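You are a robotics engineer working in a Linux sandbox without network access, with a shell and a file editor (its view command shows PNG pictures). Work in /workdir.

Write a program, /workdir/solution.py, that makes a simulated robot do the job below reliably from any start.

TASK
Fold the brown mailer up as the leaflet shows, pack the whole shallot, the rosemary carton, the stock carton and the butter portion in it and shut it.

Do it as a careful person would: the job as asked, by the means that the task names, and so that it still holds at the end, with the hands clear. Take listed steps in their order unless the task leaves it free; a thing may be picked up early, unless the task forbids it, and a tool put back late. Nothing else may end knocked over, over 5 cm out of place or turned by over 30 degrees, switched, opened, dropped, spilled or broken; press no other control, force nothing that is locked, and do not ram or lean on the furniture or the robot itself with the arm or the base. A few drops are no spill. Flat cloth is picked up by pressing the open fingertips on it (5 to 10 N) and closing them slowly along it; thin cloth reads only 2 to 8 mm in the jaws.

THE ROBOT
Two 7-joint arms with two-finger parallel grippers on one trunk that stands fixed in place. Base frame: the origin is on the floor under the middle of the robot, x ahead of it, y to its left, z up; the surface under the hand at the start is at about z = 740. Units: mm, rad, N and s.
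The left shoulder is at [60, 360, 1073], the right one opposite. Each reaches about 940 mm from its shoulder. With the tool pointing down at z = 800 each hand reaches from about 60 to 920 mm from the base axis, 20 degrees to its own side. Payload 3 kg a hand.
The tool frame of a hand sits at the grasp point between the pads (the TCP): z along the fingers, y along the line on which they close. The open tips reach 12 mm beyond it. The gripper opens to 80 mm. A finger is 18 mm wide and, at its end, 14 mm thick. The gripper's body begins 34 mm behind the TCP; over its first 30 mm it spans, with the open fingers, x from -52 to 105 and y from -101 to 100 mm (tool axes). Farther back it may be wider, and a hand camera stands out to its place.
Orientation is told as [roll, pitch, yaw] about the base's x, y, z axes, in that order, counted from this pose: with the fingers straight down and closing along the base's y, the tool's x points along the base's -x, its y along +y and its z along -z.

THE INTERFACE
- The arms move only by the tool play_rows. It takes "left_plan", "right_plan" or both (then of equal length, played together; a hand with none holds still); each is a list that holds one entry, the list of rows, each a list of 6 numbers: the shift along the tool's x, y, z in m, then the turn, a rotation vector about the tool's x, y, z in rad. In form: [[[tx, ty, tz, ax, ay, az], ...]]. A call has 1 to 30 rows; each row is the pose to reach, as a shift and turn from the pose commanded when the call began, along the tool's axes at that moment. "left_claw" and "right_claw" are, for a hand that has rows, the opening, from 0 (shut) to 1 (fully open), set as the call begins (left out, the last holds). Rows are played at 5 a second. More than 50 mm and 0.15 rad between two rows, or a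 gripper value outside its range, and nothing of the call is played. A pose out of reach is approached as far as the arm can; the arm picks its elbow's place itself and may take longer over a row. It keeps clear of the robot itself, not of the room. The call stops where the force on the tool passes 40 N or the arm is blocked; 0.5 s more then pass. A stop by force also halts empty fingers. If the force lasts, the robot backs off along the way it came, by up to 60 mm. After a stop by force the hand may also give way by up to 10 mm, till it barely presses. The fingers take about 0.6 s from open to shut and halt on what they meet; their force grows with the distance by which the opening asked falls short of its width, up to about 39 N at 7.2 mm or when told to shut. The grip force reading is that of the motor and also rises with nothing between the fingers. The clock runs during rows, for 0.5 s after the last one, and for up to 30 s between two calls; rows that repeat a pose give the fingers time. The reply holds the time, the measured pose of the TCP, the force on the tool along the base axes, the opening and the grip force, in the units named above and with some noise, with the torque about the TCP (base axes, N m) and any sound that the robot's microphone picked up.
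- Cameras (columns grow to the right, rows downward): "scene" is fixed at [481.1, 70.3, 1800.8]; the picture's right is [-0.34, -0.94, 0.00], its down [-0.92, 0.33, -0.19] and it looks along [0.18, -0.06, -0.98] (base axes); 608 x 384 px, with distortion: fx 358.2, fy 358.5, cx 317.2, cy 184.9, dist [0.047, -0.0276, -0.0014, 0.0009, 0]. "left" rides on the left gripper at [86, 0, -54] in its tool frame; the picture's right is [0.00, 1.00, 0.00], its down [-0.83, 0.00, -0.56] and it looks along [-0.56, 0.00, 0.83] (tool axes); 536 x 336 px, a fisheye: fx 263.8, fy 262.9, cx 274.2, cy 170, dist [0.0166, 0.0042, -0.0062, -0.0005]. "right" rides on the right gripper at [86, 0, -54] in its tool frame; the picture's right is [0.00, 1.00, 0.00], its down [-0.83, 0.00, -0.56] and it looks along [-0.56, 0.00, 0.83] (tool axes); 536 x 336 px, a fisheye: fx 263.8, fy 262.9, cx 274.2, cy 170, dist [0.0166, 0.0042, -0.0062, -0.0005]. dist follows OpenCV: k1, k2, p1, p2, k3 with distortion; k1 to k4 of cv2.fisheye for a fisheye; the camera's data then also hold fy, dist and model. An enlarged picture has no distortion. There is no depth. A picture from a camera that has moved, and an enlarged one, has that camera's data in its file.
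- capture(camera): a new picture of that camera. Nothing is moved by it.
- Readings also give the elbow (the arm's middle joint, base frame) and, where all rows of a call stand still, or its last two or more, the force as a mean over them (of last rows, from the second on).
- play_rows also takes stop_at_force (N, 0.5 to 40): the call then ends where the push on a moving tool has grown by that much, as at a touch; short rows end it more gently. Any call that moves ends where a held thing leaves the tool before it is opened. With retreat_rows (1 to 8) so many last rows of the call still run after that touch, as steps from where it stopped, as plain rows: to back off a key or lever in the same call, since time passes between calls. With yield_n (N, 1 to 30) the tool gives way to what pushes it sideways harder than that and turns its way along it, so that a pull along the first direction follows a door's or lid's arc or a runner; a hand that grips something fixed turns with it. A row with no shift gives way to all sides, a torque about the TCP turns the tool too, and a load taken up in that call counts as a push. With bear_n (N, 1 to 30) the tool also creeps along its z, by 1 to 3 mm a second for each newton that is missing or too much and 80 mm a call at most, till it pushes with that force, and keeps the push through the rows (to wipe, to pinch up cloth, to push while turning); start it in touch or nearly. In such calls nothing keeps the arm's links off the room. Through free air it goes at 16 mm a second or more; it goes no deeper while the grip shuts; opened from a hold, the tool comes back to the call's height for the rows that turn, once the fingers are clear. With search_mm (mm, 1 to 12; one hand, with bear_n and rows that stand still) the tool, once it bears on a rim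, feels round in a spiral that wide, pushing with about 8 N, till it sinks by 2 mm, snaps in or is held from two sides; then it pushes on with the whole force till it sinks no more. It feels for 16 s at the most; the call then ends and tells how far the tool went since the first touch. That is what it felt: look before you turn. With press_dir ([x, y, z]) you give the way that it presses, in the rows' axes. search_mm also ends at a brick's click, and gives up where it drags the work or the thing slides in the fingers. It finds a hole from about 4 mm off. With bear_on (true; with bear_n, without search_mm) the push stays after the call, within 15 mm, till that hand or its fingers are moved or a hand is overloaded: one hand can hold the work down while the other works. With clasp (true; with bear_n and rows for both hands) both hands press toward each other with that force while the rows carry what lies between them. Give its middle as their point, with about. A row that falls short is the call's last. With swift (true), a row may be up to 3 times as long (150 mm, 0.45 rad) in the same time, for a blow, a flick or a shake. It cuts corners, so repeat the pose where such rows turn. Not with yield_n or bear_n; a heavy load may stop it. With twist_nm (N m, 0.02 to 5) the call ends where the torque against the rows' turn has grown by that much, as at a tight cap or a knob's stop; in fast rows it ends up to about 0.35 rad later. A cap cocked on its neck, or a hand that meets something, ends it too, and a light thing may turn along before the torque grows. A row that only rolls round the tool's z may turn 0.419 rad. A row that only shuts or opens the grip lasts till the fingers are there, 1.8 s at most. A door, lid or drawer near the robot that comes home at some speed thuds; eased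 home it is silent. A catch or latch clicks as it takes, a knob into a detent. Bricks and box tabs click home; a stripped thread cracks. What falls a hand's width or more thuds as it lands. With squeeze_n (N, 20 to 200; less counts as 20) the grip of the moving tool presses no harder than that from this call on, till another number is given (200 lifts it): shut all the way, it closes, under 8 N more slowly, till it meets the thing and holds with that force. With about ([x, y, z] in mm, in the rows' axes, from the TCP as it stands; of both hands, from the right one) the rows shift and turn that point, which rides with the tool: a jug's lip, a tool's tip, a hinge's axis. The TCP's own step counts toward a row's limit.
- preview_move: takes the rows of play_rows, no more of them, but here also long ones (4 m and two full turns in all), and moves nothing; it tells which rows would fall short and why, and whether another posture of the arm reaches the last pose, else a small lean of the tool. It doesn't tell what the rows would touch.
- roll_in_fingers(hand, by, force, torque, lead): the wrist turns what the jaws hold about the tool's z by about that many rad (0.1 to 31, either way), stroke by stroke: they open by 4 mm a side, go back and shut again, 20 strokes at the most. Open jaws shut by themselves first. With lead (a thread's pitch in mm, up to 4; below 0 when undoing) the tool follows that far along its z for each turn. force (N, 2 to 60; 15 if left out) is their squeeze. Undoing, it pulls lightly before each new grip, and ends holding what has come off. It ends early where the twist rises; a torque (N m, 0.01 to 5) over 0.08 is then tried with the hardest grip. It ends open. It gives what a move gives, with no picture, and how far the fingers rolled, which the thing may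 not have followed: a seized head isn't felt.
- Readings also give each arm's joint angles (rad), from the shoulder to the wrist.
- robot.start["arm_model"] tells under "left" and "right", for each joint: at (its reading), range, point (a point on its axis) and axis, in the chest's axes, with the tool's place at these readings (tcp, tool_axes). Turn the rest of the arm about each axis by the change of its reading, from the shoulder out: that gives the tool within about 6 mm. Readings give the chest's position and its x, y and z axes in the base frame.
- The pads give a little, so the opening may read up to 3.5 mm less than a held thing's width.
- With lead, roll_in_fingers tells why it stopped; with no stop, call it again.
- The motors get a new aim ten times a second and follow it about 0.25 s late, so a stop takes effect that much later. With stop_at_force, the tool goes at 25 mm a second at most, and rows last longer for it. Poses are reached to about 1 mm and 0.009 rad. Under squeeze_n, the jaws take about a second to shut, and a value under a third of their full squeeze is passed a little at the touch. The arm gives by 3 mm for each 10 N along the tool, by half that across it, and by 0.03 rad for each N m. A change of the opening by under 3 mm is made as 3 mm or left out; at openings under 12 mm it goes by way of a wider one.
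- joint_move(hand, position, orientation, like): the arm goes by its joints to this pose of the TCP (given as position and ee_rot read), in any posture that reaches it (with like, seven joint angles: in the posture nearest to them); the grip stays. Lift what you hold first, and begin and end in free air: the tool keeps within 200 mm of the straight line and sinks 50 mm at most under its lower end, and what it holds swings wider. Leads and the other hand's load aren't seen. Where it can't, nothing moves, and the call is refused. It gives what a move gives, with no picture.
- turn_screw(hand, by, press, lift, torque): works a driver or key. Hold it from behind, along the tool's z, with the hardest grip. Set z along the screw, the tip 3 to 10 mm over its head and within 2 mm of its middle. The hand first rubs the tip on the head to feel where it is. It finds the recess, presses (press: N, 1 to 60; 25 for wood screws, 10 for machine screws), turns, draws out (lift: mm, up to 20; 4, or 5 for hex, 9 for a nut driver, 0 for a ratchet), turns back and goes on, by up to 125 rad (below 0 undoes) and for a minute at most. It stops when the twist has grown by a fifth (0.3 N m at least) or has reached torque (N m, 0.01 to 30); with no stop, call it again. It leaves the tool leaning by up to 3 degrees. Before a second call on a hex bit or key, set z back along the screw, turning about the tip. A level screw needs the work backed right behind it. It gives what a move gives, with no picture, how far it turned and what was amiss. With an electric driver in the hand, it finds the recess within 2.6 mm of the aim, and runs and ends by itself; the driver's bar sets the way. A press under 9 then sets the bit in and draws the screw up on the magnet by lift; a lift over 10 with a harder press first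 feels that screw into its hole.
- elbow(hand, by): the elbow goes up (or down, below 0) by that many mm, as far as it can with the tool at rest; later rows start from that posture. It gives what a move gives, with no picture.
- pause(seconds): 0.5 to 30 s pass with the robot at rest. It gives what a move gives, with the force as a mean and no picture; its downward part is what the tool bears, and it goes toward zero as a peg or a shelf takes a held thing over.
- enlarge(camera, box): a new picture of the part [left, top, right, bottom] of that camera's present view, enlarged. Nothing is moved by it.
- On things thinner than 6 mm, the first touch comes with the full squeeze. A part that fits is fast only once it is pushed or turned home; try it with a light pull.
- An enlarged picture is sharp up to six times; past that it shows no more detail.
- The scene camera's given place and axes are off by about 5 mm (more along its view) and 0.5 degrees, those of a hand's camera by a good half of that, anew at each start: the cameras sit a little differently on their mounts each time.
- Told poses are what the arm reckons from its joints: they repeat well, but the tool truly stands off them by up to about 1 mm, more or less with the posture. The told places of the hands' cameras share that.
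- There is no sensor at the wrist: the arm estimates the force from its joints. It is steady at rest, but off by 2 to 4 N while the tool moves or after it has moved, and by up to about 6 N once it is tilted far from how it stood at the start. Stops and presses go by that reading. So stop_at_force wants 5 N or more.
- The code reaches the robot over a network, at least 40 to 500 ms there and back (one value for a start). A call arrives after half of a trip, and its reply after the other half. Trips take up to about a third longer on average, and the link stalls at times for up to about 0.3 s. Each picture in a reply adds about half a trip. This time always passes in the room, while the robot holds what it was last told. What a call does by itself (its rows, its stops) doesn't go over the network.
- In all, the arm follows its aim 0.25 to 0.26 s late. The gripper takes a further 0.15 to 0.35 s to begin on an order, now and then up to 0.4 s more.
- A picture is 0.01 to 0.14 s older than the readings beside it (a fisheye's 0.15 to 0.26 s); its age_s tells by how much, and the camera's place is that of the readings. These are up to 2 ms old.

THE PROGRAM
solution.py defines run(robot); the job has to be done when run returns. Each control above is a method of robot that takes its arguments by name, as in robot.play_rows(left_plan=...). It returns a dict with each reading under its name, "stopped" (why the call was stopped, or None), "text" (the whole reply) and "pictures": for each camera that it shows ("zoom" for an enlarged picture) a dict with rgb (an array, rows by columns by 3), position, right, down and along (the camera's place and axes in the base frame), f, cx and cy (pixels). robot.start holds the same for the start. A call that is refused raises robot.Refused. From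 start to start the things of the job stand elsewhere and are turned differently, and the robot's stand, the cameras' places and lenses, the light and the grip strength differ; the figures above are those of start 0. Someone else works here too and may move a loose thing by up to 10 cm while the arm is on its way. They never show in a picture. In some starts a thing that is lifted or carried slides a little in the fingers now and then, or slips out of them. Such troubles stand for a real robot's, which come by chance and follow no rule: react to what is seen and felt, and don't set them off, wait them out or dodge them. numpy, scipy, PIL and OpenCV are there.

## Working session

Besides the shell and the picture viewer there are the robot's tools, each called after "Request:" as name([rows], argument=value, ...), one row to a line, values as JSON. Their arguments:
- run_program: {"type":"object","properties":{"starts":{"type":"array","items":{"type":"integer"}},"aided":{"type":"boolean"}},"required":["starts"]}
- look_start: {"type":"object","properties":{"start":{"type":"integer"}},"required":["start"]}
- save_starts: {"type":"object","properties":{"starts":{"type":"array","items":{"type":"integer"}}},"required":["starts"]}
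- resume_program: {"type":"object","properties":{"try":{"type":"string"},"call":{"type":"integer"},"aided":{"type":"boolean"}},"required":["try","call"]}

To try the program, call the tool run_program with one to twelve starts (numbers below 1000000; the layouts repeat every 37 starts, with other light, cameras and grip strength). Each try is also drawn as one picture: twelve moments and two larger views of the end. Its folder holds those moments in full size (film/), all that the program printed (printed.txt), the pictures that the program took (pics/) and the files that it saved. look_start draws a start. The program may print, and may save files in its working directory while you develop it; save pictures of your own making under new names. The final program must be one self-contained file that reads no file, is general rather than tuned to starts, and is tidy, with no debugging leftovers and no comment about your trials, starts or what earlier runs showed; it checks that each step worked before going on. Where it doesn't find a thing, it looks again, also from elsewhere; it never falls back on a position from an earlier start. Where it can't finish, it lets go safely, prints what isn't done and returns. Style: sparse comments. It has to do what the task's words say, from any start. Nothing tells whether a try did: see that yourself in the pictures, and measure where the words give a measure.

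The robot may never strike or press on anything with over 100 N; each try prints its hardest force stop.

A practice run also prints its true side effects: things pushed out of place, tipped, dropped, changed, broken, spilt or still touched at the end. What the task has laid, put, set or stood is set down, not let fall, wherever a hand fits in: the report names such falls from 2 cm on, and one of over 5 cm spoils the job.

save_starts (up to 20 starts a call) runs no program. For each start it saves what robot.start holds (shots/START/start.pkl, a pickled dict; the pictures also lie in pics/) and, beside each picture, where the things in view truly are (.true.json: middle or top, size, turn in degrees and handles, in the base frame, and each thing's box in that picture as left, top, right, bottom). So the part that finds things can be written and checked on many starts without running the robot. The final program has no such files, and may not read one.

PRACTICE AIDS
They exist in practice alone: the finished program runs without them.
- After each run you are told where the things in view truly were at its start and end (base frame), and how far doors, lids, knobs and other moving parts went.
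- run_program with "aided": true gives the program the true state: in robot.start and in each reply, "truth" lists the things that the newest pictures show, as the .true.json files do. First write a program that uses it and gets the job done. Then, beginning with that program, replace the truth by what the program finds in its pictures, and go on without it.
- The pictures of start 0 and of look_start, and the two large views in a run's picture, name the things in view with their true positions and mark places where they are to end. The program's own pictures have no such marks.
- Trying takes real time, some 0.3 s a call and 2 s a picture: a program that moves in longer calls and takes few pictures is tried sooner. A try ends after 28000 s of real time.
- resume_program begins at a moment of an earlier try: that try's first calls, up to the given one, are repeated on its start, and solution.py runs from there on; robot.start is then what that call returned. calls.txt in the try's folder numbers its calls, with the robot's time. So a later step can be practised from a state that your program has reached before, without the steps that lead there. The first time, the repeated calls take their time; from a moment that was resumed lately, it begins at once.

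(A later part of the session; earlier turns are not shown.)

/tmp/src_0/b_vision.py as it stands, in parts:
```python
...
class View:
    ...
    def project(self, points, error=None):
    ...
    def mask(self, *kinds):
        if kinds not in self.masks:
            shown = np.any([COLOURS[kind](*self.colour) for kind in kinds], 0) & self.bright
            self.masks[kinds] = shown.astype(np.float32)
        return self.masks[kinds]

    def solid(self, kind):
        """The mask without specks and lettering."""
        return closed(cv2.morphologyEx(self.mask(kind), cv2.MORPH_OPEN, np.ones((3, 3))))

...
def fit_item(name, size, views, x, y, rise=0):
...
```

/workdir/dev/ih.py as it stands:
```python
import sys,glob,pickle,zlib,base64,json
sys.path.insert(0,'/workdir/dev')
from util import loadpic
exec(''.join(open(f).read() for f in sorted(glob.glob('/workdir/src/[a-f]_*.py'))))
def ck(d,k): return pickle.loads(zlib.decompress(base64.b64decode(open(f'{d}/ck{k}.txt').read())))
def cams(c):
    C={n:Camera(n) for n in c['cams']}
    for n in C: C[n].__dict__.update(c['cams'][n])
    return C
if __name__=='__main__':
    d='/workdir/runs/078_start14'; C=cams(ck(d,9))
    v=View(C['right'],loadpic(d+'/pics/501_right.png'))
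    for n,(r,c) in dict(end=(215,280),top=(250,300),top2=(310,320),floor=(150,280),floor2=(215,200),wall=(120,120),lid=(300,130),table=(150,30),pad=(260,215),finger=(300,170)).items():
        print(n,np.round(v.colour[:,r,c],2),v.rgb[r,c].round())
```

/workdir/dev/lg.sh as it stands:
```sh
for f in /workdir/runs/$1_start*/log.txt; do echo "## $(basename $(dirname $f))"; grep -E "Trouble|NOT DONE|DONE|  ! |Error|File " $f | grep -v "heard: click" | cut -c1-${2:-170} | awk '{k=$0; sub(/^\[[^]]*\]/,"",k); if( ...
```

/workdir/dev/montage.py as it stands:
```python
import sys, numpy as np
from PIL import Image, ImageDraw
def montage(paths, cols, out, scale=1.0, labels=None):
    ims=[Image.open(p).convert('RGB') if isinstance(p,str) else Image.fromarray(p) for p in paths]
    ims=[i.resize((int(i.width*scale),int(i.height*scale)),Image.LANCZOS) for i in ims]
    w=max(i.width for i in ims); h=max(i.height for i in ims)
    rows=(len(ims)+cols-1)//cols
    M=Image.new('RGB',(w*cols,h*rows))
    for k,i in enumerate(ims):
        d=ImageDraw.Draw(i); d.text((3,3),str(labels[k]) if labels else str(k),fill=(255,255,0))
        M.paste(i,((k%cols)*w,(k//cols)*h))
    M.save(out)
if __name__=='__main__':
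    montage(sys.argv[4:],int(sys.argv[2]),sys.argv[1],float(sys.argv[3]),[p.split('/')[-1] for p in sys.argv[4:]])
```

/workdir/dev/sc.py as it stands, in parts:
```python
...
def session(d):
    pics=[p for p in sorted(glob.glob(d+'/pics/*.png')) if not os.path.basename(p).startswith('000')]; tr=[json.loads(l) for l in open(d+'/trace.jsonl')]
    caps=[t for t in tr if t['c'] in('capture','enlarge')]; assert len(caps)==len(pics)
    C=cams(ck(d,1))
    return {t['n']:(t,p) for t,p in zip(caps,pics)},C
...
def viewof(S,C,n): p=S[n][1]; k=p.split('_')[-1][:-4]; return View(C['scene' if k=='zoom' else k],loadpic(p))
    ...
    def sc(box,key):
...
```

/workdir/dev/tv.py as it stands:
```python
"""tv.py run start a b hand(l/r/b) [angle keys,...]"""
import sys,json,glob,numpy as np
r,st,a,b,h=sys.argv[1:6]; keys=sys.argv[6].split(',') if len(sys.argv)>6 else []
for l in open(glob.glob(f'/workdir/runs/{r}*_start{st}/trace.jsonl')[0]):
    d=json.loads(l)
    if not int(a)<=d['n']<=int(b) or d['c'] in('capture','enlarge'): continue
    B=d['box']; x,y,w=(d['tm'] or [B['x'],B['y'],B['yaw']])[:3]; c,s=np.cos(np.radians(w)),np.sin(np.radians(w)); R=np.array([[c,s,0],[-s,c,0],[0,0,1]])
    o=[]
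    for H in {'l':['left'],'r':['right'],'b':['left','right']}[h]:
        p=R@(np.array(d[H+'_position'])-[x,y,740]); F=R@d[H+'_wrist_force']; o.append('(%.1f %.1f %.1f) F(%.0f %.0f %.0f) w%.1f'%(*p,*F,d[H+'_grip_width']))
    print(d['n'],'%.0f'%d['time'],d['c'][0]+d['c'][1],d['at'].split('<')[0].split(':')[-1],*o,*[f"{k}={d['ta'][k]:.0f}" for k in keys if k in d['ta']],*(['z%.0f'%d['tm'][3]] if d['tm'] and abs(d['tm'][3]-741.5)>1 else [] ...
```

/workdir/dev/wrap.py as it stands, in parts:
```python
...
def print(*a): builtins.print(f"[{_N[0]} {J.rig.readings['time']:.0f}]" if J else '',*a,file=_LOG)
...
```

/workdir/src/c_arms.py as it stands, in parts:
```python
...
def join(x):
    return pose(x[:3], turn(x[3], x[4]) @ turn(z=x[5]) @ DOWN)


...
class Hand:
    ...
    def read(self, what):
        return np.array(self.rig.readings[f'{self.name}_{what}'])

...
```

Request:
run_program(starts=[19,21,22,24], aided=true)

```text
start 19: the program ran to its end; ended at 956 s after 447 calls; force stops 0; side effects: none; picture: runs/087_start19/film.png
truly, at the start (base frame, mm): brown mailer middle [575.0, 198.0, 742.0], turned -167.0 degrees; whole shallot middle [345.0, 404.0, 755.0], turned -151.0 degrees; brown mailer inside top [576.0, 194.0, 743.0], turned -167.0 degrees; rosemary carton middle [467.0, 470.0, 751.0], turned 147.0 degrees; stock carton middle [454.0, -338.0, 751.0], turned -153.0 degrees; butter portion middle [374.0, -219.0, 751.0], turned 4.0 degrees; brown mailer tuck flap middle [639.0, -90.0, 742.0], turned to 0.0 degrees (shut 90.0, open 0.0); brown mailer right lid wing middle [501.0, -25.0, 742.0], turned to 0.0 degrees (shut 90.0, open 0.0); brown mailer lid middle [618.0, 3.0, 742.0], turned to -0.0 degrees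 (shut 90.0, open 0.0); brown mailer right front ear middle [420.0, 265.0, 742.0], turned to -0.0 degrees (shut 90.0, open 0.0); brown mailer front wall middle [553.0, 296.0, 742.0], turned to -0.0 degrees (shut 90.0, open 0.0); brown mailer right back ear middle [464.0, 71.0, 742.0], turned to -0.0 degrees (shut 90.0, open 0.0); decaf pod middle [432.0, 620.0, 762.0], turned 60.0 degrees; brown mailer back wall middle [597.0, 100.0, 742.0], turned to 0.0 degrees (shut 90.0, open 0.0); brown mailer left lid wing middle [736.0, 28.0, 742.0], turned to 0.0 degrees (shut 90.0, open 0.0); dark roast pod middle [350.0, 620.0, 762.0], turned -40.0 degrees
truly, at the end (base frame, mm): brown mailer middle [491.0, -3.0, 741.0], turned -92.0 degrees; whole shallot middle [377.0, 412.0, 755.0], turned -180.0 degrees; brown mailer inside top [495.0, -3.0, 743.0], turned -92.0 degrees; rosemary carton middle [467.0, 470.0, 751.0], turned 147.0 degrees; stock carton middle [608.0, -364.0, 751.0], turned 180.0 degrees; butter portion middle [644.0, -448.0, 751.0], turned 0.0 degrees; brown mailer right lid wing middle [557.0, -126.0, 874.0], turned to 0.1 degrees (shut 90.0, open 0.0); brown mailer left lid wing middle [566.0, 115.0, 874.0], turned to 0.0 degrees (shut 90.0, open 0.0); rosemary seedling middle [455.0, -470.0, 791.0], turned -90.0 degrees; purple basil seedling middle [550.0, -470.0, 791.0], turned -90.0 degrees; golden thyme seedling middle [360.0, -470.0, 791.0], turned -90.0 degrees; brown mailer right wall top middle [487.0, -108.0, 805.0], turned to 80.7 degrees (shut 90.0, open 0.0); brown mailer left wall top middle [495.0, 102.0, 805.0], turned to 79.3 degrees (shut 90.0, open 0.0); brown mailer right outer wall middle [487.0, -112.0, 773.0], turned to 89.6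 degrees (shut 90.0, open 0.0); brown mailer right inner wall middle [487.0, -104.0, 775.0], turned to 98.5 degrees (shut 90.0, open 0.0); brown mailer right front ear middle [449.0, -107.0, 772.0], turned to 89.6 degrees (shut 90.0, open 0.0)
truly, parts that move: brown mailer tuck flap turns from 90 (shut) to 0 (open) degrees: 0 at the start, -0.1 to 0 on the way, -0 at the end; brown mailer right lid wing turns from 90 (shut) to 0 (open) degrees: 0 at the start, 0 to 0.1 on the way, 0.1 at the end; brown mailer lid turns from 90 (shut) to 0 (open) degrees: -0 at the start, -0.4 to 2.2 on the way, -0.1 at the end; brown mailer right front ear turns from 90 (shut) to 0 (open) degrees: -0 at the start, -0 to 140.2 on the way, 89.6 at the end; brown mailer front wall turns from 90 (shut) to 0 (open) degrees: -0 at the start, -0 to 126 on the way, 90 at the end; brown mailer right back ear turns from 90 (shut) to 0 (open) degrees: -0 at the start, -0 to 139 on the way, 89.6 at the end; brown mailer back wall turns from 90 (shut) to 0 (open) degrees: 0 at the start, 0 to 136.5 on the way, 89.2 at the end; brown mailer left lid wing turns from 90 (shut) to 0 (open) degrees: 0 at the start, 0 to 0.1 on the way, 0 at the end

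start 21: the program ran to its end; ended at 1066 s after 504 calls; force stops 0; side effects: none; picture: runs/087_start21/film.png
truly, at the start (base frame, mm): brown mailer middle [570.0, 67.0, 742.0], turned -17.0 degrees; whole shallot middle [605.0, 475.0, 755.0], turned 114.0 degrees; brown mailer inside top [571.0, 71.0, 743.0], turned -17.0 degrees; rosemary carton middle [372.0, 355.0, 751.0], turned 10.0 degrees; stock carton middle [520.0, -283.0, 751.0], turned 51.0 degrees; butter portion middle [641.0, -306.0, 751.0], turned 61.0 degrees; brown mailer right front ear middle [671.0, -67.0, 742.0], turned to -0.0 degrees (shut 90.0, open 0.0); brown mailer front wall middle [541.0, -29.0, 742.0], turned to -0.0 degrees (shut 90.0, open 0.0); brown mailer left back ear middle [469.0, 202.0, 742.0], turned to -0.0 degrees (shut 90.0, open 0.0); brown mailer left lid wing middle [514.0, 295.0, 742.0], turned to 0.0 degrees (shut 90.0, open 0.0); brown mailer right outer wall middle [704.0, 27.0, 742.0], turned to 0.0 degrees (shut 90.0, open 0.0); brown mailer right wall top middle [737.0, 16.0, 742.0], turned to -0.0 degrees (shut 90.0, open 0.0); brown mailer left outer wall middle [436.0, 108.0, 742.0], turned to 0.0 degrees (shut 90.0, open 0.0); brown mailer back wall middle [600.0, 164.0, 742.0], turned to 0.0 degrees (shut 90.0, open 0.0); brown mailer left wall top middle [403.0, 118.0, 742.0], turned to -0.0 degrees (shut 90.0, open 0.0); brown mailer lid middle [628.0, 258.0, 742.0], turned to -0.0 degrees (shut 90.0, open 0.0)
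truly, at the end (base frame, mm): brown mailer middle [483.0, 1.0, 741.0], turned -89.0 degrees; whole shallot middle [449.0, -9.0, 758.0], turned -137.0 degrees; brown mailer inside top [487.0, 1.0, 743.0], turned -89.0 degrees; rosemary carton middle [488.0, 49.0, 754.0], turned 1.0 degrees; brown mailer left wall top middle [481.0, 106.0, 804.0], turned to 91.5 degrees (shut 90.0, open 0.0); brown mailer right wall top middle [484.0, -104.0, 805.0], turned to 79.7 degrees (shut 90.0, open 0.0); rosemary seedling middle [455.0, -520.0, 791.0], turned -90.0 degrees; purple basil seedling middle [550.0, -520.0, 791.0], turned -90.0 degrees; brown mailer left outer wall middle [481.0, 109.0, 773.0], turned to 89.6 degrees (shut 90.0, open 0.0); golden thyme seedling middle [360.0, -520.0, 791.0], turned -90.0 degrees; brown mailer right outer wall middle [484.0, -108.0, 773.0], turned to 89.7 degrees (shut 90.0, open 0.0); brown mailer left lid wing middle [480.0, 96.0, 780.0], turned to 93.4 degrees (shut 90.0, open 0.0); brown mailer left front ear middle [443.0, 105.0, 772.0], turned to 89.6 degrees (shut 90.0, open 0.0); brown mailer left inner wall middle [481.0, 102.0, 773.0], turned to 87.9 degrees (shut 90.0, open 0.0); brown mailer right front ear middle [446.0, -105.0, 772.0], turned to 89.6 degrees (shut 90.0, open 0.0); brown mailer right lid wing middle [483.0, -95.0, 780.0], turned to 93.5 degrees (shut 90.0, open 0.0)
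truly, parts that move: brown mailer right front ear turns from 90 (shut) to 0 (open) degrees: -0 at the start, -0 to 141.5 on the way, 89.6 at the end; brown mailer front wall turns from 90 (shut) to 0 (open) degrees: -0 at the start, -0 to 126.3 on the way, 89.1 at the end; brown mailer left back ear turns from 90 (shut) to 0 (open) degrees: -0 at the start, -0 to 138.3 on the way, 89.6 at the end; brown mailer left lid wing turns from 90 (shut) to 0 (open) degrees: 0 at the start, -0.6 to 157.8 on the way, 93.4 at the end; brown mailer right outer wall turns from 90 (shut) to 0 (open) degrees: 0 at the start, 0 to 90.4 on the way, 89.7 at the end; brown mailer right wall top turns from 90 (shut) to 0 (open) degrees: -0 at the start, -0.1 to 98.5 on the way, 79.7 at the end; brown mailer left outer wall turns from 90 (shut) to 0 (open) degrees: 0 at the start, -1.3 to 93.2 on the way, 89.6 at the end; brown mailer back wall turns from 90 (shut) to 0 (open) degrees: 0 at the start, 0 to 136.7 on the way, 91.2 at the end

start 22: the program ran to its end; ended at 750 s after 392 calls; force stops 1, the hardest at 40 N; side effects: none; picture: runs/087_start22/film.png
truly, at the start (base frame, mm): brown mailer middle [538.0, 86.0, 742.0], turned -166.0 degrees; whole shallot middle [754.0, 356.0, 755.0], turned 163.0 degrees; brown mailer inside top [539.0, 82.0, 743.0], turned -166.0 degrees; rosemary carton middle [560.0, 335.0, 751.0], turned 119.0 degrees; stock carton middle [597.0, -291.0, 751.0], turned -16.0 degrees; butter portion middle [421.0, -283.0, 751.0], turned -74.0 degrees; brown mailer right lid wing middle [471.0, -139.0, 742.0], turned to 0.0 degrees (shut 90.0, open 0.0); brown mailer left front ear middle [646.0, 215.0, 742.0],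 turned to -0.0 degrees (shut 90.0, open 0.0); brown mailer lid middle [587.0, -108.0, 742.0], turned to -0.0 degrees (shut 90.0, open 0.0); brown mailer tuck flap middle [611.0, -200.0, 741.0], turned to 0.0 degrees (shut 90.0, open 0.0); brown mailer right back ear middle [431.0, -44.0, 742.0], turned to -0.0 degrees (shut 90.0, open 0.0); brown mailer back wall middle [563.0, -12.0, 742.0], turned to -0.1 degrees (shut 90.0, open 0.0); brown mailer front wall middle [514.0, 183.0, 742.0], turned to -0.0 degrees (shut 90.0, open 0.0); brown mailer left outer wall middle [674.0, 120.0, 742.0], turned to -0.0 degrees (shut 90.0, open 0.0); brown mailer left wall top middle [708.0, 129.0, 742.0], turned to -0.0 degrees (shut 90.0, open 0.0); brown mailer left inner wall middle [741.0, 137.0, 742.0], turned to -0.0 degrees (shut 90.0, open 0.0)
truly, at the end (base frame, mm): brown mailer middle [481.0, -5.0, 741.0], turned -93.0 degrees; whole shallot middle [749.0, 364.0, 755.0], turned 179.0 degrees; brown mailer inside top [485.0, -5.0, 743.0], turned -93.0 degrees; rosemary carton middle [523.0, 375.0, 751.0], turned 180.0 degrees; stock carton middle [537.0, -364.0, 751.0], turned 0.0 degrees; butter portion middle [421.0, -283.0, 751.0], turned -74.0 degrees; brown mailer right lid wing middle [546.0, -129.0, 874.0], turned to -0.4 degrees (shut 90.0, open 0.0); brown mailer left lid wing middle [559.0, 112.0, 874.0], turned to -0.3 degrees (shut 90.0, open 0.0); brown mailer right wall top middle [475.0, -110.0, 805.0], turned to 81.4 degrees (shut 90.0, open 0.0); golden thyme seedling middle [460.0, -520.0, 791.0], turned -90.0 degrees; brown mailer left wall top middle [486.0, 101.0, 805.0], turned to 79.3 degrees (shut 90.0, open 0.0); rosemary seedling middle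 [555.0, -520.0, 791.0], turned -90.0 degrees; brown mailer right outer wall middle [475.0, -113.0, 773.0], turned to 89.6 degrees (shut 90.0, open 0.0); brown mailer right inner wall middle [476.0, -106.0, 774.0], turned to 97.9 degrees (shut 90.0, open 0.0); brown mailer right back ear middle [514.0, -112.0, 772.0], turned to 89.6 degrees (shut 90.0, open 0.0); brown mailer tuck flap middle [555.0, -8.0, 967.0], turned to -0.0 degrees (shut 90.0, open 0.0)
truly, parts that move: brown mailer right lid wing turns from 90 (shut) to 0 (open) degrees: 0 at the start, -0.5 to 0.1 on the way, -0.4 at the end; brown mailer left front ear turns from 90 (shut) to 0 (open) degrees: -0 at the start, -0 to 142.1 on the way, 89.6 at the end; brown mailer lid turns from 90 (shut) to 0 (open) degrees: -0 at the start, -1.1 to 2.2 on the way, -0.5 at the end; brown mailer tuck flap turns from 90 (shut) to 0 (open) degrees: 0 at the start, -0.1 to 0 on the way, -0 at the end; brown mailer right back ear turns from 90 (shut) to 0 (open) degrees: -0 at the start, -0 to 137.4 on the way, 89.6 at the end; brown mailer back wall turns from 90 (shut) to 0 (open) degrees: -0.1 at the start, -0.1 to 137.2 on the way, 89.1 at the end; brown mailer front wall turns from 90 (shut) to 0 (open) degrees: -0 at the start, -0 to 126.4 on the way, 89.8 at the end; brown mailer left outer wall turns from 90 (shut) to 0 (open) degrees: -0 at the start, -0 to 90.4 on the way, 89.7 at the end

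start 24: the program ran to its end; ended at 1031 s after 509 calls; force stops 0; side effects: none; picture: runs/087_start24/film.png
truly, at the start (base frame, mm): brown mailer middle [538.0, 38.0, 741.0], turned -119.0 degrees; whole shallot middle [712.0, 310.0, 755.0], turned 14.0 degrees; brown mailer inside top [542.0, 36.0, 743.0], turned -119.0 degrees; rosemary carton middle [635.0, 459.0, 751.0], turned 149.0 degrees; stock carton middle [435.0, -378.0, 751.0], turned 147.0 degrees; butter portion middle [643.0, -262.0, 751.0], turned 92.0 degrees; brown mailer right back ear middle [560.0, -129.0, 741.0], turned to 0.0 degrees (shut 90.0, open 0.0); brown mailer right wall top middle [455.0, -116.0, 741.0], turned to 0.0 degrees (shut 90.0, open 0.0); brown mailer right outer wall middle [471.0, -85.0, 741.0], turned to 0.0 degrees (shut 90.0, open 0.0); brown mailer right inner wall middle [438.0, -146.0, 741.0], turned to 0.0 degrees (shut 90.0, open 0.0); brown mailer right lid wing middle [657.0, -165.0, 741.0], turned to 0.0 degrees (shut 90.0, open 0.0); brown mailer back wall middle [627.0, -11.0, 741.0], turned to -0.0 degrees (shut 90.0, open 0.0); brown mailer right front ear middle [386.0, -34.0, 741.0], turned to -0.0 degrees (shut 90.0, open 0.0); brown mailer lid middle [713.0, -58.0, 741.0], turned to -0.0 degrees (shut 90.0, open 0.0); brown mailer left front ear middle [517.0, 205.0, 741.0], turned to -0.0 degrees (shut 90.0, open 0.0); brown mailer front wall middle [450.0, 86.0, 741.0], turned to 0.0 degrees (shut 90.0, open 0.0)
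truly, at the end (base frame, mm): brown mailer middle [497.0, -2.0, 741.0], turned -93.0 degrees; whole shallot middle [466.0, -5.0, 758.0], turned 33.0 degrees; brown mailer inside top [501.0, -3.0, 743.0], turned -93.0 degrees; rosemary carton middle [506.0, 44.0, 754.0], turned 176.0 degrees; stock carton middle [483.0, -56.0, 754.0], turned 177.0 degrees; butter portion middle [524.0, -17.0, 754.0], turned 177.0 degrees; brown mailer right wall top middle [491.0, -107.0, 805.0], turned to 83.6 degrees (shut 90.0, open 0.0); brown mailer left wall top middle [503.0, 103.0, 805.0], turned to 80.9 degrees (shut 90.0, open 0.0); rosemary seedling middle [505.0, -520.0, 791.0], turned -90.0 degrees; brown mailer right outer wall middle [490.0, -111.0, 773.0], turned to 89.6 degrees (shut 90.0, open 0.0); brown mailer right lid wing middle [490.0, -98.0, 780.0], turned to 92.8 degrees (shut 90.0, open 0.0); brown mailer left front ear middle [464.0, 105.0, 772.0], turned to 89.6 degrees (shut 90.0, open 0.0); brown mailer left outer wall middle [503.0, 106.0, 773.0], turned to 89.6 degrees (shut 90.0, open 0.0); brown mailer right inner wall middle [491.0, -104.0, 774.0], turned to 95.7 degrees (shut 90.0, open 0.0); brown mailer right front ear middle [452.0, -105.0, 772.0], turned to 89.6 degrees (shut 90.0, open 0.0); brown mailer right back ear middle [528.0, -109.0, 771.0], turned to 89.6 degrees (shut 90.0, open 0.0)
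truly, parts that move: brown mailer right back ear turns from 90 (shut) to 0 (open) degrees: 0 at the start, 0 to 137.3 on the way, 89.6 at the end; brown mailer right wall top turns from 90 (shut) to 0 (open) degrees: 0 at the start, 0 to 98.4 on the way, 83.6 at the end; brown mailer right outer wall turns from 90 (shut) to 0 (open) degrees: 0 at the start, -0.8 to 91 on the way, 89.6 at the end; brown mailer right inner wall turns from 90 (shut) to 0 (open) degrees: 0 at the start, 0 to 110.9 on the way, 95.7 at the end; brown mailer right lid wing turns from 90 (shut) to 0 (open) degrees: 0 at the start, 0 to 157.4 on the way, 92.8 at the end; brown mailer back wall turns from 90 (shut) to 0 (open) degrees: -0 at the start, -0 to 136.1 on the way, 91.1 at the end; brown mailer right front ear turns from 90 (shut) to 0 (open) degrees: -0 at the start, -0 to 138.6 on the way, 89.6 at the end; brown mailer lid turns from 90 (shut) to 0 (open) degrees: -0 at the start, -1 to 89.7 on the way, 89.7 at the end
```

```bash
cd /workdir; bash dev/lg.sh 087 190 14
```

```text
## 087_start19
[349 785] Trouble: the fingers met something beside the butter
[447 956] NOT DONE pack the butter
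[447 956] NOT DONE pack the butter
## 087_start21
[76 188] Trouble: joint_move was refused: it found no way there; nothing moved
[503 1065] DONE (481 0 -89) err(0.7 -1.4 0.3) front=90 back=89 lid=105 flap=90 Lfe=90/90 Lbe=90 Lw=90/93 Lo=90/90 Lt=81/92 Li=99/88 Rfe=90/90 Rbe=90 Rw=91 Ro=90/90 Rt=81/80 Ri=99
[503 1065] DONE (481 0 -89) err(0.7 -1.4 0.3) front=90 back=89 lid=105 flap=90 Lfe=90/90 Lbe=90 Lw=90/93 Lo=90/90 Lt=81/92 Li=99/88 Rfe=90/90 Rbe=90 R
## 087_start22
[27 63]   ! carry:1333<set_down:1341<park:1368 stopped in row 6 (right hand): the held thing left the tool; the commanded pose is now the measured one
[27 63] Trouble: stopped in row 6 (right hand): the held thing left the tool; the commanded pose is now the measured one
[282 582]   ! move:1752<lock_side:1761<fold_side:1695 stops so far: 1, the hardest at 40 N / stopped in row 3 (left hand): the force on the tool passed its limit at 40 N (the readings are fr
[356 709] Trouble: the butter is out of reach
[392 750] NOT DONE pack the butter
[392 750] NOT DONE pack the butter
## 087_start24
[396 826]   ! carry:1333<put_in:1409<pack:1382 stopped in row 8 (left hand): the held thing left the tool; the commanded pose is now the measured one
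[396 826] Trouble: stopped in row 8 (left hand): the held thing left the tool; the commanded pose is now the measured one
[509 1031] DONE (496 -3 -93) err(1.1 -0.2 0.4) front=90 back=89 lid=104 flap=90 Lfe=90/90 Lbe=90 Lw=91/93 Lo=90/90 Lt=81/81 Li=99 Rfe=90/90 Rbe=90/90 Rw=90/93 Ro=90/90 Rt=81/84 Ri=99/96
[509 1031] DONE (496 -3 -93) err(1.1 -0.2 0.4) front=90 back=89 lid=104 flap=90 Lfe=90/90 Lbe=90 Lw=91/93 Lo=90/90 Lt=81/81 Li=99 Rfe=90/90 Rbe=90/90 
```

```bash
cd /workdir && cut -c1-170 runs/087_start19/log.txt | grep -v "obs" | head -12; echo ...; cut -c1-150 runs/087_start19/log.txt | sed -n '/== 9/,$p' | head -24; python3 dev/tv.py 087 19 340 350 r | cut -c1-200; echo; cut -c1-170 runs/087_start22/log.txt | grep -v "obs" | head -16; cut -c1-150 runs/087_start22/log.txt | sed -n '/== 9/,$p' | head
```

```text
[0 0] == 0 find the mailer and the groceries
[11 12]   item shallot (348 406 26) w34 sc1.00 err(3.0 2.5 -3)
[11 12]    ok cpu8 real34 (574 198 193) err(0.4 -0.5 -0.0) 
[11 12] == 1 raise the front wall
[13 35]   item stock (455 -338 27) w34 sc1.00 err(0.6 -0.2 -0)
[24 71]   item butter (375 -219 4) w38 sc1.00 err(0.8 0.1 0)
[36 107]   item shallot (346 407 29) w34 sc1.00 err(1.4 3.4 -0)
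[74 193]    ok cpu28 real241 (576 198 193) err(-0.3 -1.0 0.1) front=52/53
[74 193] == 2 raise the back wall
[127 332]    ok cpu7 real481 (481 122 -180) err(-0.6 -2.5 -0.1) front=75/74 back=63/64
[127 332] == 3 fold in a front ear
[168 408]    ok cpu2 real601 (486 -0 -90) err(-0.2 -0.3 -0.0) front=91/90 back=67/67 Lfe=83/83
...
[328 745] == 9 pack the butter
[335 760]   item butter (643 -448 -0) w38 sc1.00 err(0.4 -0.4 -0)
[347 781]   item butter (644 -448 180) w38 sc1.00 err(1.0 0.4 0)
[349 785] Trouble: the fingers met something beside the butter
[360 799]   obs 1958 sh1.00 n458 sp0.4 (490 -3 -92) err(0.2 -0.8 -0.3) front=90 back=89 Lfe=90 Lbe=90 Lo=90 Lt=81/79 Li=99 Rfe=90/90 Rbe=90 Ro=90/90 R
[363 804]   inside 
[367 813]   item butter (643 -448 0) w38 sc1.00 err(0.3 0.3 0)
[376 832]   item butter (645 -448 -0) w38 sc1.00 err(1.1 0.3 -0)
[378 837] Trouble: the fingers met something beside the butter
[389 851]   obs 1958 sh1.00 n457 sp0.4 (490 -4 -92) err(0.6 -0.6 -0.3) front=90 back=89 Lfe=90 Lbe=90 Lo=90 Lt=81/79 Li=99 Rfe=90/90 Rbe=90 Ro=90/90 R
[392 857]   inside 
[397 867]   item butter (644 -448 -0) w38 sc1.00 err(0.2 0.5 -0)
[406 886]   item butter (645 -448 0) w38 sc1.00 err(0.9 -0.2 0)
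[408 890] Trouble: the fingers met something beside the butter
[419 904]   obs 1958 sh1.00 n467 sp0.4 (490 -3 -92) err(0.2 -0.9 -0.3) front=90 back=89 Lfe=90 Lbe=90 Lo=90 Lt=81/79 Li=99 Rfe=90/90 Rbe=90 Ro=90/90 R
[422 909]   inside 
[427 920]   item butter (644 -448 0) w38 sc1.00 err(0.4 -0.4 0)
[436 939]   item butter (645 -448 0) w38 sc1.00 err(0.8 0.2 0)
[438 943] Trouble: the fingers met something beside the butter
[447 956] Trouble: the fingers met something beside the butter
[447 956] NOT DONE pack the butter
340 770 pl 1344 (439.1 168.5 24.2) F(-0 1 -1) w51.5  
341 771 pl 1344 (439.3 168.2 119.1) F(-1 1 -1) w51.5  
342 773 jo 1181 (378.5 79.5 214.8) F(-1 1 -2) w51.5  
343 776 jo 1181 (317.2 -9.7 280.1) F(0 2 -2) w51.5  
344 777 pl 1181 (317.2 -9.8 280.1) F(0 2 -2) w79.5  
345 780 jo 1303 (439.6 150.0 134.9) F(0 0 -1) w79.5  
346 781 pl 1303 (439.6 149.8 135.2) F(-0 0 -1) w59.5  
348 783 pl 1309 (439.4 150.1 60.2) F(-0 -0 -0) w59.5  
349 785 pl 1312 (438.8 150.3 38.0) F(0 2 -1) w59.5  STOP
350 786 pa 1188 (438.9 150.3 38.1) F(0 2 -1) w59.5  

[0 0] == 0 find the mailer and the groceries
[11 10]   item butter (830 634 164) w22 sc1.00 err(409.3 916.9 58)
[11 10]   item shallot (756 353 -15) w34 sc1.00 err(1.9 -3.1 2)
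[11 10]    ok cpu7 real30 (539 84 194) err(0.1 1.5 -0.2) 
[11 10] == 1 raise the front wall
[13 34]   item shallot (756 354 164) w34 sc1.00 err(2.5 -2.3 1)
[23 54]   item stock (596 -291 164) w34 sc1.00 err(-0.6 0.0 0)
[27 63]   ! carry:1333<set_down:1341<park:1368 stopped in row 6 (right hand): the held thing left the tool; the commanded pose is now the measured one
[27 63] Trouble: stopped in row 6 (right hand): the held thing left the tool; the commanded pose is now the measured one
[38 77]   item stock (546 -352 178) w34 sc1.00 err(-0.4 -0.2 -0)
[40 78]   item stock (545 -352 177) w34 sc1.00 err(-1.4 -0.5 -1)
[49 93]   item rosemary (560 334 119) w45 sc1.00 err(0.4 -1.2 -0)
[87 172]    ok cpu17 real209 (538 82 194) err(2.0 2.2 0.2) front=53/54
[87 172] == 2 raise the back wall
[150 319]    ok cpu7 real451 (478 123 -181) err(0.6 -1.6 -0.2) front=78/75 back=61/62
[150 319] == 3 fold in a front ear
[351 702] == 9 pack the butter
[356 709] Trouble: the butter is out of reach
[364 716]   obs 1958 sh1.00 n473 sp0.4 (480 -6 -93) err(1.0 -0.9 -0.4) front=90 back=89 Lfe=90 Lbe=90 Lo=90 Lt=81/79 Li=99 Rfe=90 Rbe=90/90 Ro=90/90 R
[366 719]   inside 
[367 722] Trouble: the butter is out of reach
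[374 727]   obs 1958 sh1.00 n462 sp0.4 (480 -6 -93) err(0.9 -0.9 -0.3) front=90 back=89 Lfe=90 Lbe=90 Lo=90 Lt=81/79 Li=99 Rfe=90 Rbe=90/90 Ro=90/90 R
[376 731]   inside 
[377 734] Trouble: the butter is out of reach
[384 739]   obs 1958 sh1.00 n462 sp0.4 (480 -6 -93) err(1.2 -1.0 -0.4) front=90 back=89 Lfe=90 Lbe=90 Lo=90 Lt=81/79 Li=99 Rfe=90 Rbe=90/90 Ro=90/90 R
[386 742]   inside 
```

View /workdir/runs/087_start19/film.png

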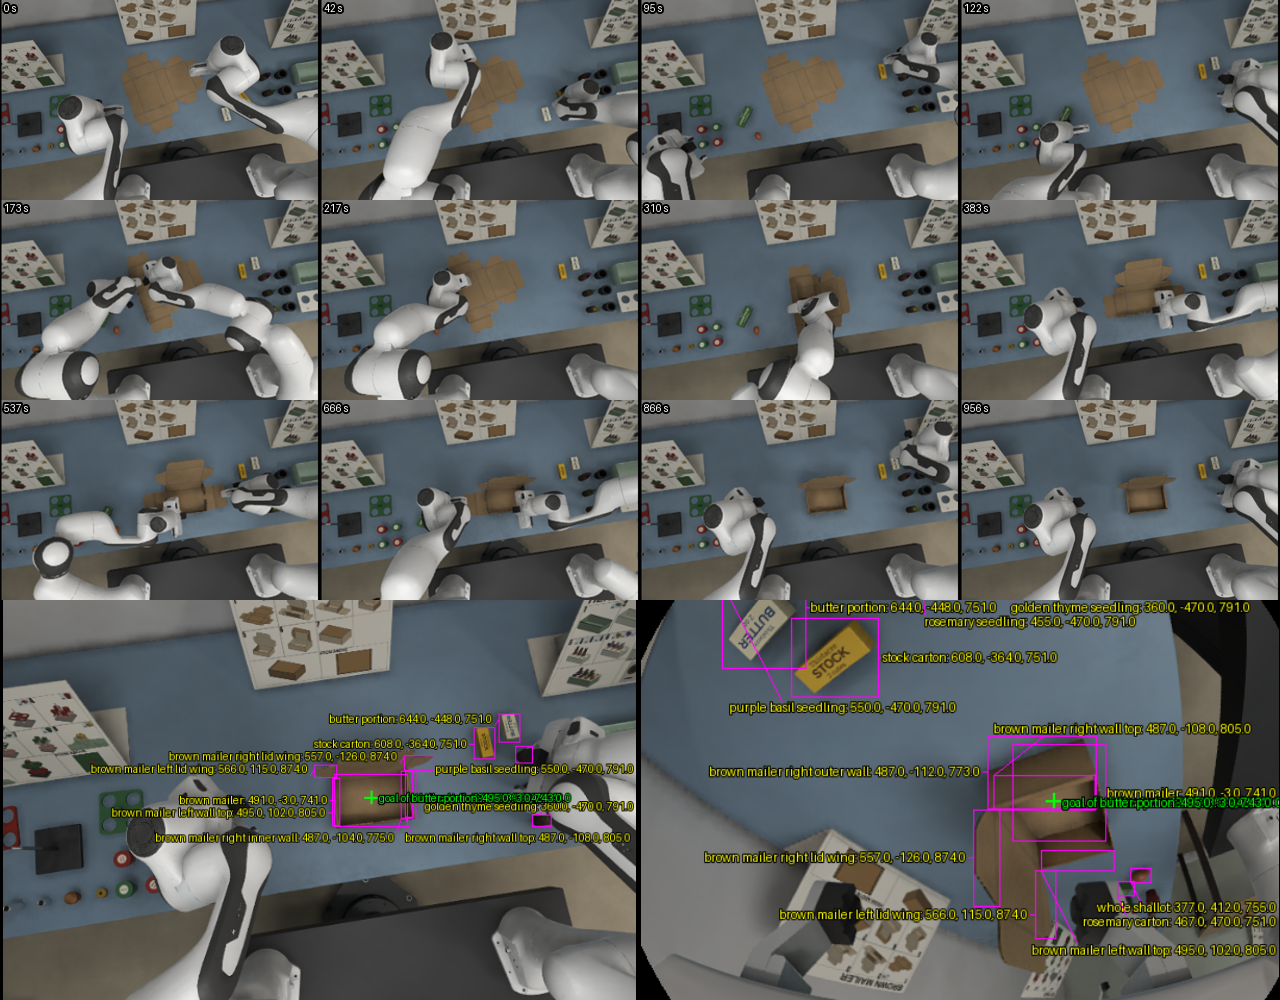

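```bash
cd /workdir && cat dev/sc.py | head -40; ls runs/087_start22/pics | head -20; cat dev/build.py
```

```text
exec(open('/workdir/dev/ih.py').read().split("if __name__")[0])
import os
def session(d):
    pics=[p for p in sorted(glob.glob(d+'/pics/*.png')) if not os.path.basename(p).startswith('000')]; tr=[json.loads(l) for l in open(d+'/trace.jsonl')]
    caps=[t for t in tr if t['c'] in('capture','enlarge')]; assert len(caps)==len(pics)
    C=cams(ck(d,1))
    return {t['n']:(t,p) for t,p in zip(caps,pics)},C
def boxof(t): return {(eval(k) if k[0]=='(' else k):v for k,v in t['box'].items()}
def viewof(S,C,n): p=S[n][1]; k=p.split('_')[-1][:-4]; return View(C['scene' if k=='zoom' else k],loadpic(p))
if __name__=='__main__':
    S,C=session('/workdir/runs/084_start17'); V=[viewof(S,C,n) for n in (115,116)]; box=boxof(S[115][0]); print(box,S[115][0]['tm'])
    def sc(box,key):
        out=[]
        for a in range(0,121,6):
            rim=MAILER.rim({**box,key:a}); s=0
            for view in V:
                mm = norm(rim.mean((0, 1)) - view.told[:3, 3]) / view.picture['f']; cover = silhouette(MAILER, view, view.project(rim)) > 0
                s+=(view.mask('card')[cover].sum() - view.mask('table')[cover].sum()) * mm ** 2
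            out.append(s)
        return (np.array(out)-max(out)).round().astype(int).tolist()
    print(sc(box,'front'))
    b=fit(MAILER,box,{'x':15,'y':15,'yaw':6},V)[0]; print(b); print(sc(b,'front'))
    from montage import montage
    ims=[]
    for v in V:
        im=v.picture['rgb'].copy()
        for p in v.project(MAILER.rim(b)[1]): cv2.circle(im,tuple(p.astype(int)),0,(255,0,0),-1)
        ims.append(im[::-1,::-1])
    montage(ims,2,'/workdir/view/a.png',1.3,['l','r'])
000_left.json
000_left.png
000_right.json
000_right.png
000_scene.json
000_scene.png
002_left.json
002_left.png
003_right.json
003_right.png
004_scene.json
004_scene.png
005_zoom.json
005_zoom.png
007_left.json
007_left.png
008_right.json
008_right.png
011_left.json
011_left.png
"""build.py final | build.py UPTO [rundir step] [hookfile]"""
import sys,glob,pickle,zlib,base64,re,py_compile
s=''.join(open(f).read() for f in sorted(glob.glob('/workdir/src/[a-f]_*.py')))
a=sys.argv[1:]
if a[0]!='final':
    hook=a.pop() if a[-1].endswith('.py') else None
    ck=''
    if len(a)>1:
        d=glob.glob('/workdir/runs/'+a[1]+'*')[0]; ck=open(f'{d}/ck{a[2]}.txt').read(); c=pickle.loads(zlib.decompress(base64.b64decode(ck))); print(d,'n',c['n'],'time',c['time'])
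        for l in open(d+'/calls.txt'):
            if re.match(r'\s*(%d|%d|%d)\b'%(c['n']-1,c['n'],c['n']+1),l): print(l.strip()[:100])
    s+=open('/workdir/dev/wrap.py').read()+f'UPTO={a[0]}\nCK={ck!r}\n'+(open(hook).read() if hook else '')
open('/workdir/solution.py','w').write(s); py_compile.compile('/workdir/solution.py',doraise=True)
```

```bash
cd /workdir && cat dev/ih.py | head -20; cat > dev/sv.py <<'E'
exec(open('/workdir/dev/sc.py').read().rsplit("if __name__",1)[0])
from montage import montage
def survey_views(d):
    S,C=session(d); ns=sorted(S)[:8]
    V=[viewof(S,C,n) for n in ns]; return [v for v,n in zip(V,ns) if 'zoom' not in S[n][1]],S,C
if __name__=='__main__':
    V,S,C=survey_views('/workdir/runs/087_start22')
    for x,y in ((421,-283),(830,634)):
        for size in ((75,38,22),(75,22,38)):
            r=fit_item('butter',size,V,x,y); print(size,{k:np.round(v,2) for k,v in r.items()})
            print('   ',[round(float(np.nanmean(v.read(v.mask('butter'),[[r['x']+a,r['y']+b,762] for a in (-5,0,5) for b in(-5,0,5)]))),1) for v in V])
    ims=[]
    for v in V:
        im=v.picture['rgb'].copy(); im[v.solid('butter')>0]=(255,0,255)
        for p in v.project(np.array([[421,-283,762],[830,634,762.]])): cv2.circle(im,tuple(p.astype(int)),14,(255,0,0),1)
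        ims.append(im)
    montage(ims,3,'/workdir/view/a.png',0.8,[str(i) for i in range(len(ims))])
E
cd dev && python3 sv.py 2>&1 | grep -v Warn
```

```text
import sys,glob,pickle,zlib,base64,json
sys.path.insert(0,'/workdir/dev')
from util import loadpic
exec(''.join(open(f).read() for f in sorted(glob.glob('/workdir/src/[a-f]_*.py'))))
def ck(d,k): return pickle.loads(zlib.decompress(base64.b64decode(open(f'{d}/ck{k}.txt').read())))
def cams(c):
    C={n:Camera(n) for n in c['cams']}
    for n in C: C[n].__dict__.update(c['cams'][n])
    return C
if __name__=='__main__':
    d='/workdir/runs/078_start14'; C=cams(ck(d,9))
    v=View(C['right'],loadpic(d+'/pics/501_right.png'))
    for n,(r,c) in dict(end=(215,280),top=(250,300),top2=(310,320),floor=(150,280),floor2=(215,200),wall=(120,120),lid=(300,130),table=(150,30),pad=(260,215),finger=(300,170)).items():
        print(n,np.round(v.colour[:,r,c],2),v.rgb[r,c].round())
  print('   ',[round(float(np.nanmean(v.read(v.mask('butter'),[[r['x']+a,r['y']+b,762] for a in (-5,0,5) for b in(-5,0,5)]))),1) for v in V])
(75, 38, 22) {'x': np.float64(419.08), 'y': np.float64(-283.9), 'yaw': np.float64(106.04), 'size': array([75, 38, 22]), 'rise': np.int64(0), 'score': np.float32(0.71)}
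    [1.0, 0.9, 0.4, nan, 1.0, 1.0, 1.0]
(75, 22, 38) {'x': np.float64(421.89), 'y': np.float64(-285.16), 'yaw': np.float64(96.56), 'size': array([75, 22, 38]), 'rise': np.int64(0), 'score': np.float32(0.43)}
    [1.0, 1.0, 0.3, nan, 1.0, 1.0, 1.0]
(75, 38, 22) {'x': np.float64(831.12), 'y': np.float64(646.64), 'yaw': np.float64(176.61), 'size': array([75, 38, 22]), 'rise': np.int64(0), 'score': np.float32(0.88)}
    [nan, nan, 1.0, nan, nan, nan, nan]
(75, 22, 38) {'x': np.float64(831.52), 'y': np.float64(637.91), 'yaw': np.float64(174.4), 'size': array([75, 22, 38]), 'rise': np.int64(0), 'score': np.float32(1.0)}
    [nan, nan, 1.0, nan, nan, nan, nan]
```

View /workdir/view/a.png

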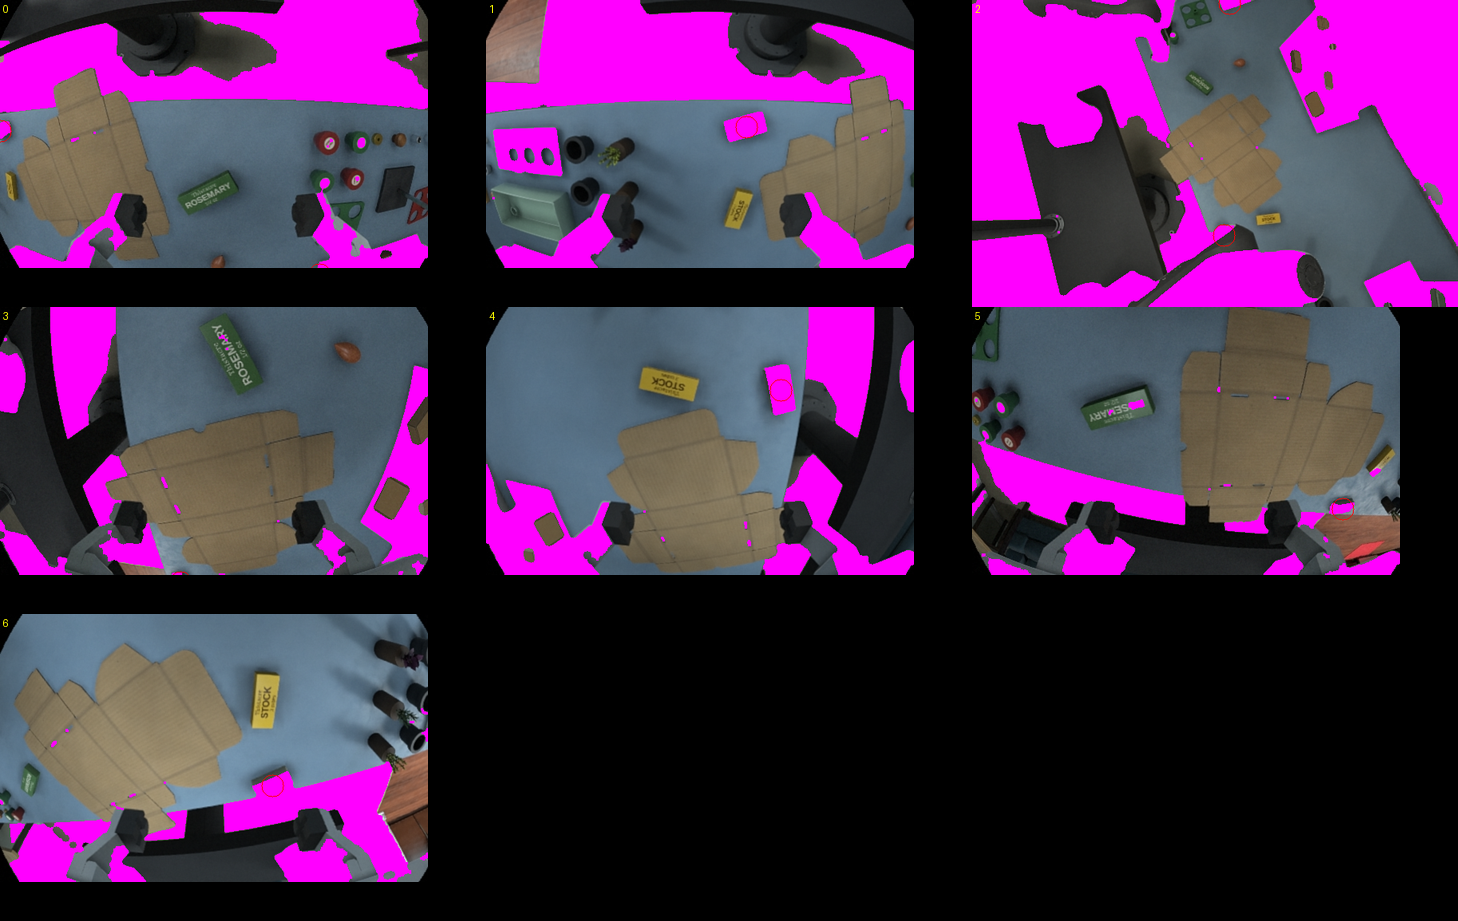

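```bash
cd /workdir/dev && cat > rm.py <<'E'
exec(open('/workdir/dev/sv.py').read().rsplit("if __name__",1)[0])
d=sys.argv[1]; c=ck(d,1); R=c['room']; H=R['height']
xs,ys=R['xs'],R['ys']
i=(xs>320)&(xs<660); j=(ys>-560)&(ys<-400)
print('   ',' '.join('%3d'%-y for y in ys[j]))
for x,row in zip(xs[i],H[i][:,j]): print('%3d'%x,' '.join('%3d'%h if h else '  .' for h in row))
E
python3 rm.py /workdir/runs/087_start19 | sed -n '1p;18,50p'; grep -h -o '"name": "[a-z ]*seedling"[^}]*' ../shots/*/pics/*scene*.true.json 2>/dev/null | head -3 | cut -c1-300; ls ../shots | head -3; ls ../shots/19 ../shots/19/pics
```

```text
    556 550 544 538 532 526 520 514 508 502 496 490 484 478 472 466 460 454 448 442 436 430 424 418 412 406
418   .   .   .   .   .   .   .   .   .   .   .   .   .   .   .   .   .   .   .   .   .   .   .   .   .   .
424   .   .   .   .   .   .   .   .   .   .   .   .   .   .   .   .   .   .   .   .   .   .   .   .   .   .
430   .   .   .   .   .   .   .   .   .   .   .   .   .   .   .   .   .   .   .   .   .   .   .   .   .   .
436   .   .   .   .   .   .   .   .   .   .   .   .   .   .   .   .   .   .   .   .   .   .   .   .   .   .
442   .   .   .   .   .   .   .   .   .   .   .   .   .   .   .   .   .   .   .   .   .   .   .   .   .   .
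448 112   .   .   .   .   .   .   .   .   .   .   .   .   .  96  96  80   .   .   .   .   .   .   .   .   .
454 112   .   .   .   .   .   .   .   .   .   .   .  80  80 128  96  96   .   .   .   .   .   .   .   .   .
460 112   .   .   .   .   .   .   .   .   .   .   .  64 112 128 112 112   .   .   .   .   .   .   .   .   .
466  96   .   .   .   .   .   .   .   .   .   .   .  32  80  96  96  96   .   .   .   .   .   .   .   .   .
472  96   .   .   .   .   .   .   .   .   .   .   .   .   .   .   .   .   .   .   .   .   .   .   .   .   .
478   .   .   .   .   .   .   .   .   .   .   .   .   .   .   .   .   .   .   .   .   .   .   .   .   .   .
484   .   .   .   .   .   .   .   .   .   .   .   .   .   .   .   .   .   .   .   .   .   .   .   .   .   .
490   .   .   .   .   .   .   .   .   .   .   .   .   .   .   .   .   .   .   .   .   .   .   .   .   .   .
496   .   .   .   .   .   .   .   .   .   .   .   .   .   .   .   .   .   .   .   .   .   .   .   .   .   .
502   .   .   .   .   .   .   .   .   .   .   .   .   .   .   .   .   .   .   .   .   .   .   .   .   .   .
508   .   .   .   .   .   .   .   .   .   .   .   .   .   .   .   .   .   .   .   .   .   .   .   .   .   .
514   .   .   .   .   .   .   .   .   .   .   .   .   .   .   .   .   .   .   .   .   .   .   .   .   .   .
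520   .   .   .   .   .   .   .   .   .   .   .   .   .   .   .   .   .   .   .   .   .   .   .   .   .   .
526   .   .   .   .   .   .   .   .   .   .   .   .   .   .   .   .   .   .   .   .   .   .   .   .   .   .
532   .   .   .   .   .   .   .   .   .   .   .   .   .   .   .   .   .   .   .   .   .   .   .   .   .   .
538   .   .   .   .   .   .   .   .   .   .   .   .   .   .   .   .   .   .   .   .   .   .   .   .   .   .
544 128   .   .   .   .   .   .   .   .   .   .   .   .   . 128 128 128   .   .   .   .   .   .   .   .   .
550 144  96   .   .   .   .   .   .   .   .   .   .   . 112 112 112 112   .   .   .   .   .   .   .   .   .
556 144  96   .   .   .   .   .   .   .   .   .   .  96  96 112 112  96   .   .   .   .   .   .   .   .   .
562 144   .   .   .   .   .   .   .   .   .   .   .  32  80  80  80  80   .   .   .   .   .   .   .   .   .
568 144   .   .   .   .   .   .   .   .   .   .   .   .   .   .   .   .   .   .   .   .   .   .   .   .   .
574   .   .   .   .   .   .   .   .   .   .   .   .   .   .   .   .   .   .   .   .   .   .   .   .   .   .
580   .   .   .   .   .   .   .   .   .   .   .   .   .   .   .   .   .   .   .   .   .   .   .   .   .   .
586   .   .   .   .   .   .   .   .   .   .   .   .   .   .   .   .   .   .   .   .   .   .   .   .   .   .
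592   .   .   .   .   .   .   .   .   .   .   .   .   .   .   .   .   .   .   .   .   .   .   .   .   .   .
598   .   .   .   .   .   .   .   .   .   .   .   .   .   .   .   .   .   .   .   .   .   .   .   .   .   .
604   .   .   .   .   .   .   .   .   .   .   .   .   .   .   .   .   .   .   .   .   .   .   .   .   .   .
610   .   .   .   .   .   .   .   .   .   .   .   .   .   .   .   .   .   .   .   .   .   .   .   .   .   .
"name": "purple basil seedling", "centre": [600.0, -570.0, 791.0], "size": [36.0, 36.0, 102.0], "yaw": -90.0, "tilt": 0, "foot_top_z": [740.0, 842.0]
"name": "purple basil seedling", "centre": [600.0, -570.0, 791.0], "size": [36.0, 36.0, 102.0], "yaw": -90.0, "tilt": 0, "foot_top_z": [740.0, 842.0], "box": [470, 314, 499, 331]
"name": "rosemary seedling", "centre": [505.0, -570.0, 791.0], "size": [36.0, 36.0, 102.0], "yaw": -90.0, "tilt": 0, "foot_top_z": [740.0, 842.0], "box": [450, 346, 479, 366]
0
1
10
../shots/19:
pics
start.pkl

../shots/19/pics:
000_left.json
000_left.png
000_left.true.json
000_right.json
000_right.png
000_right.true.json
000_scene.json
000_scene.png
000_scene.true.json
```

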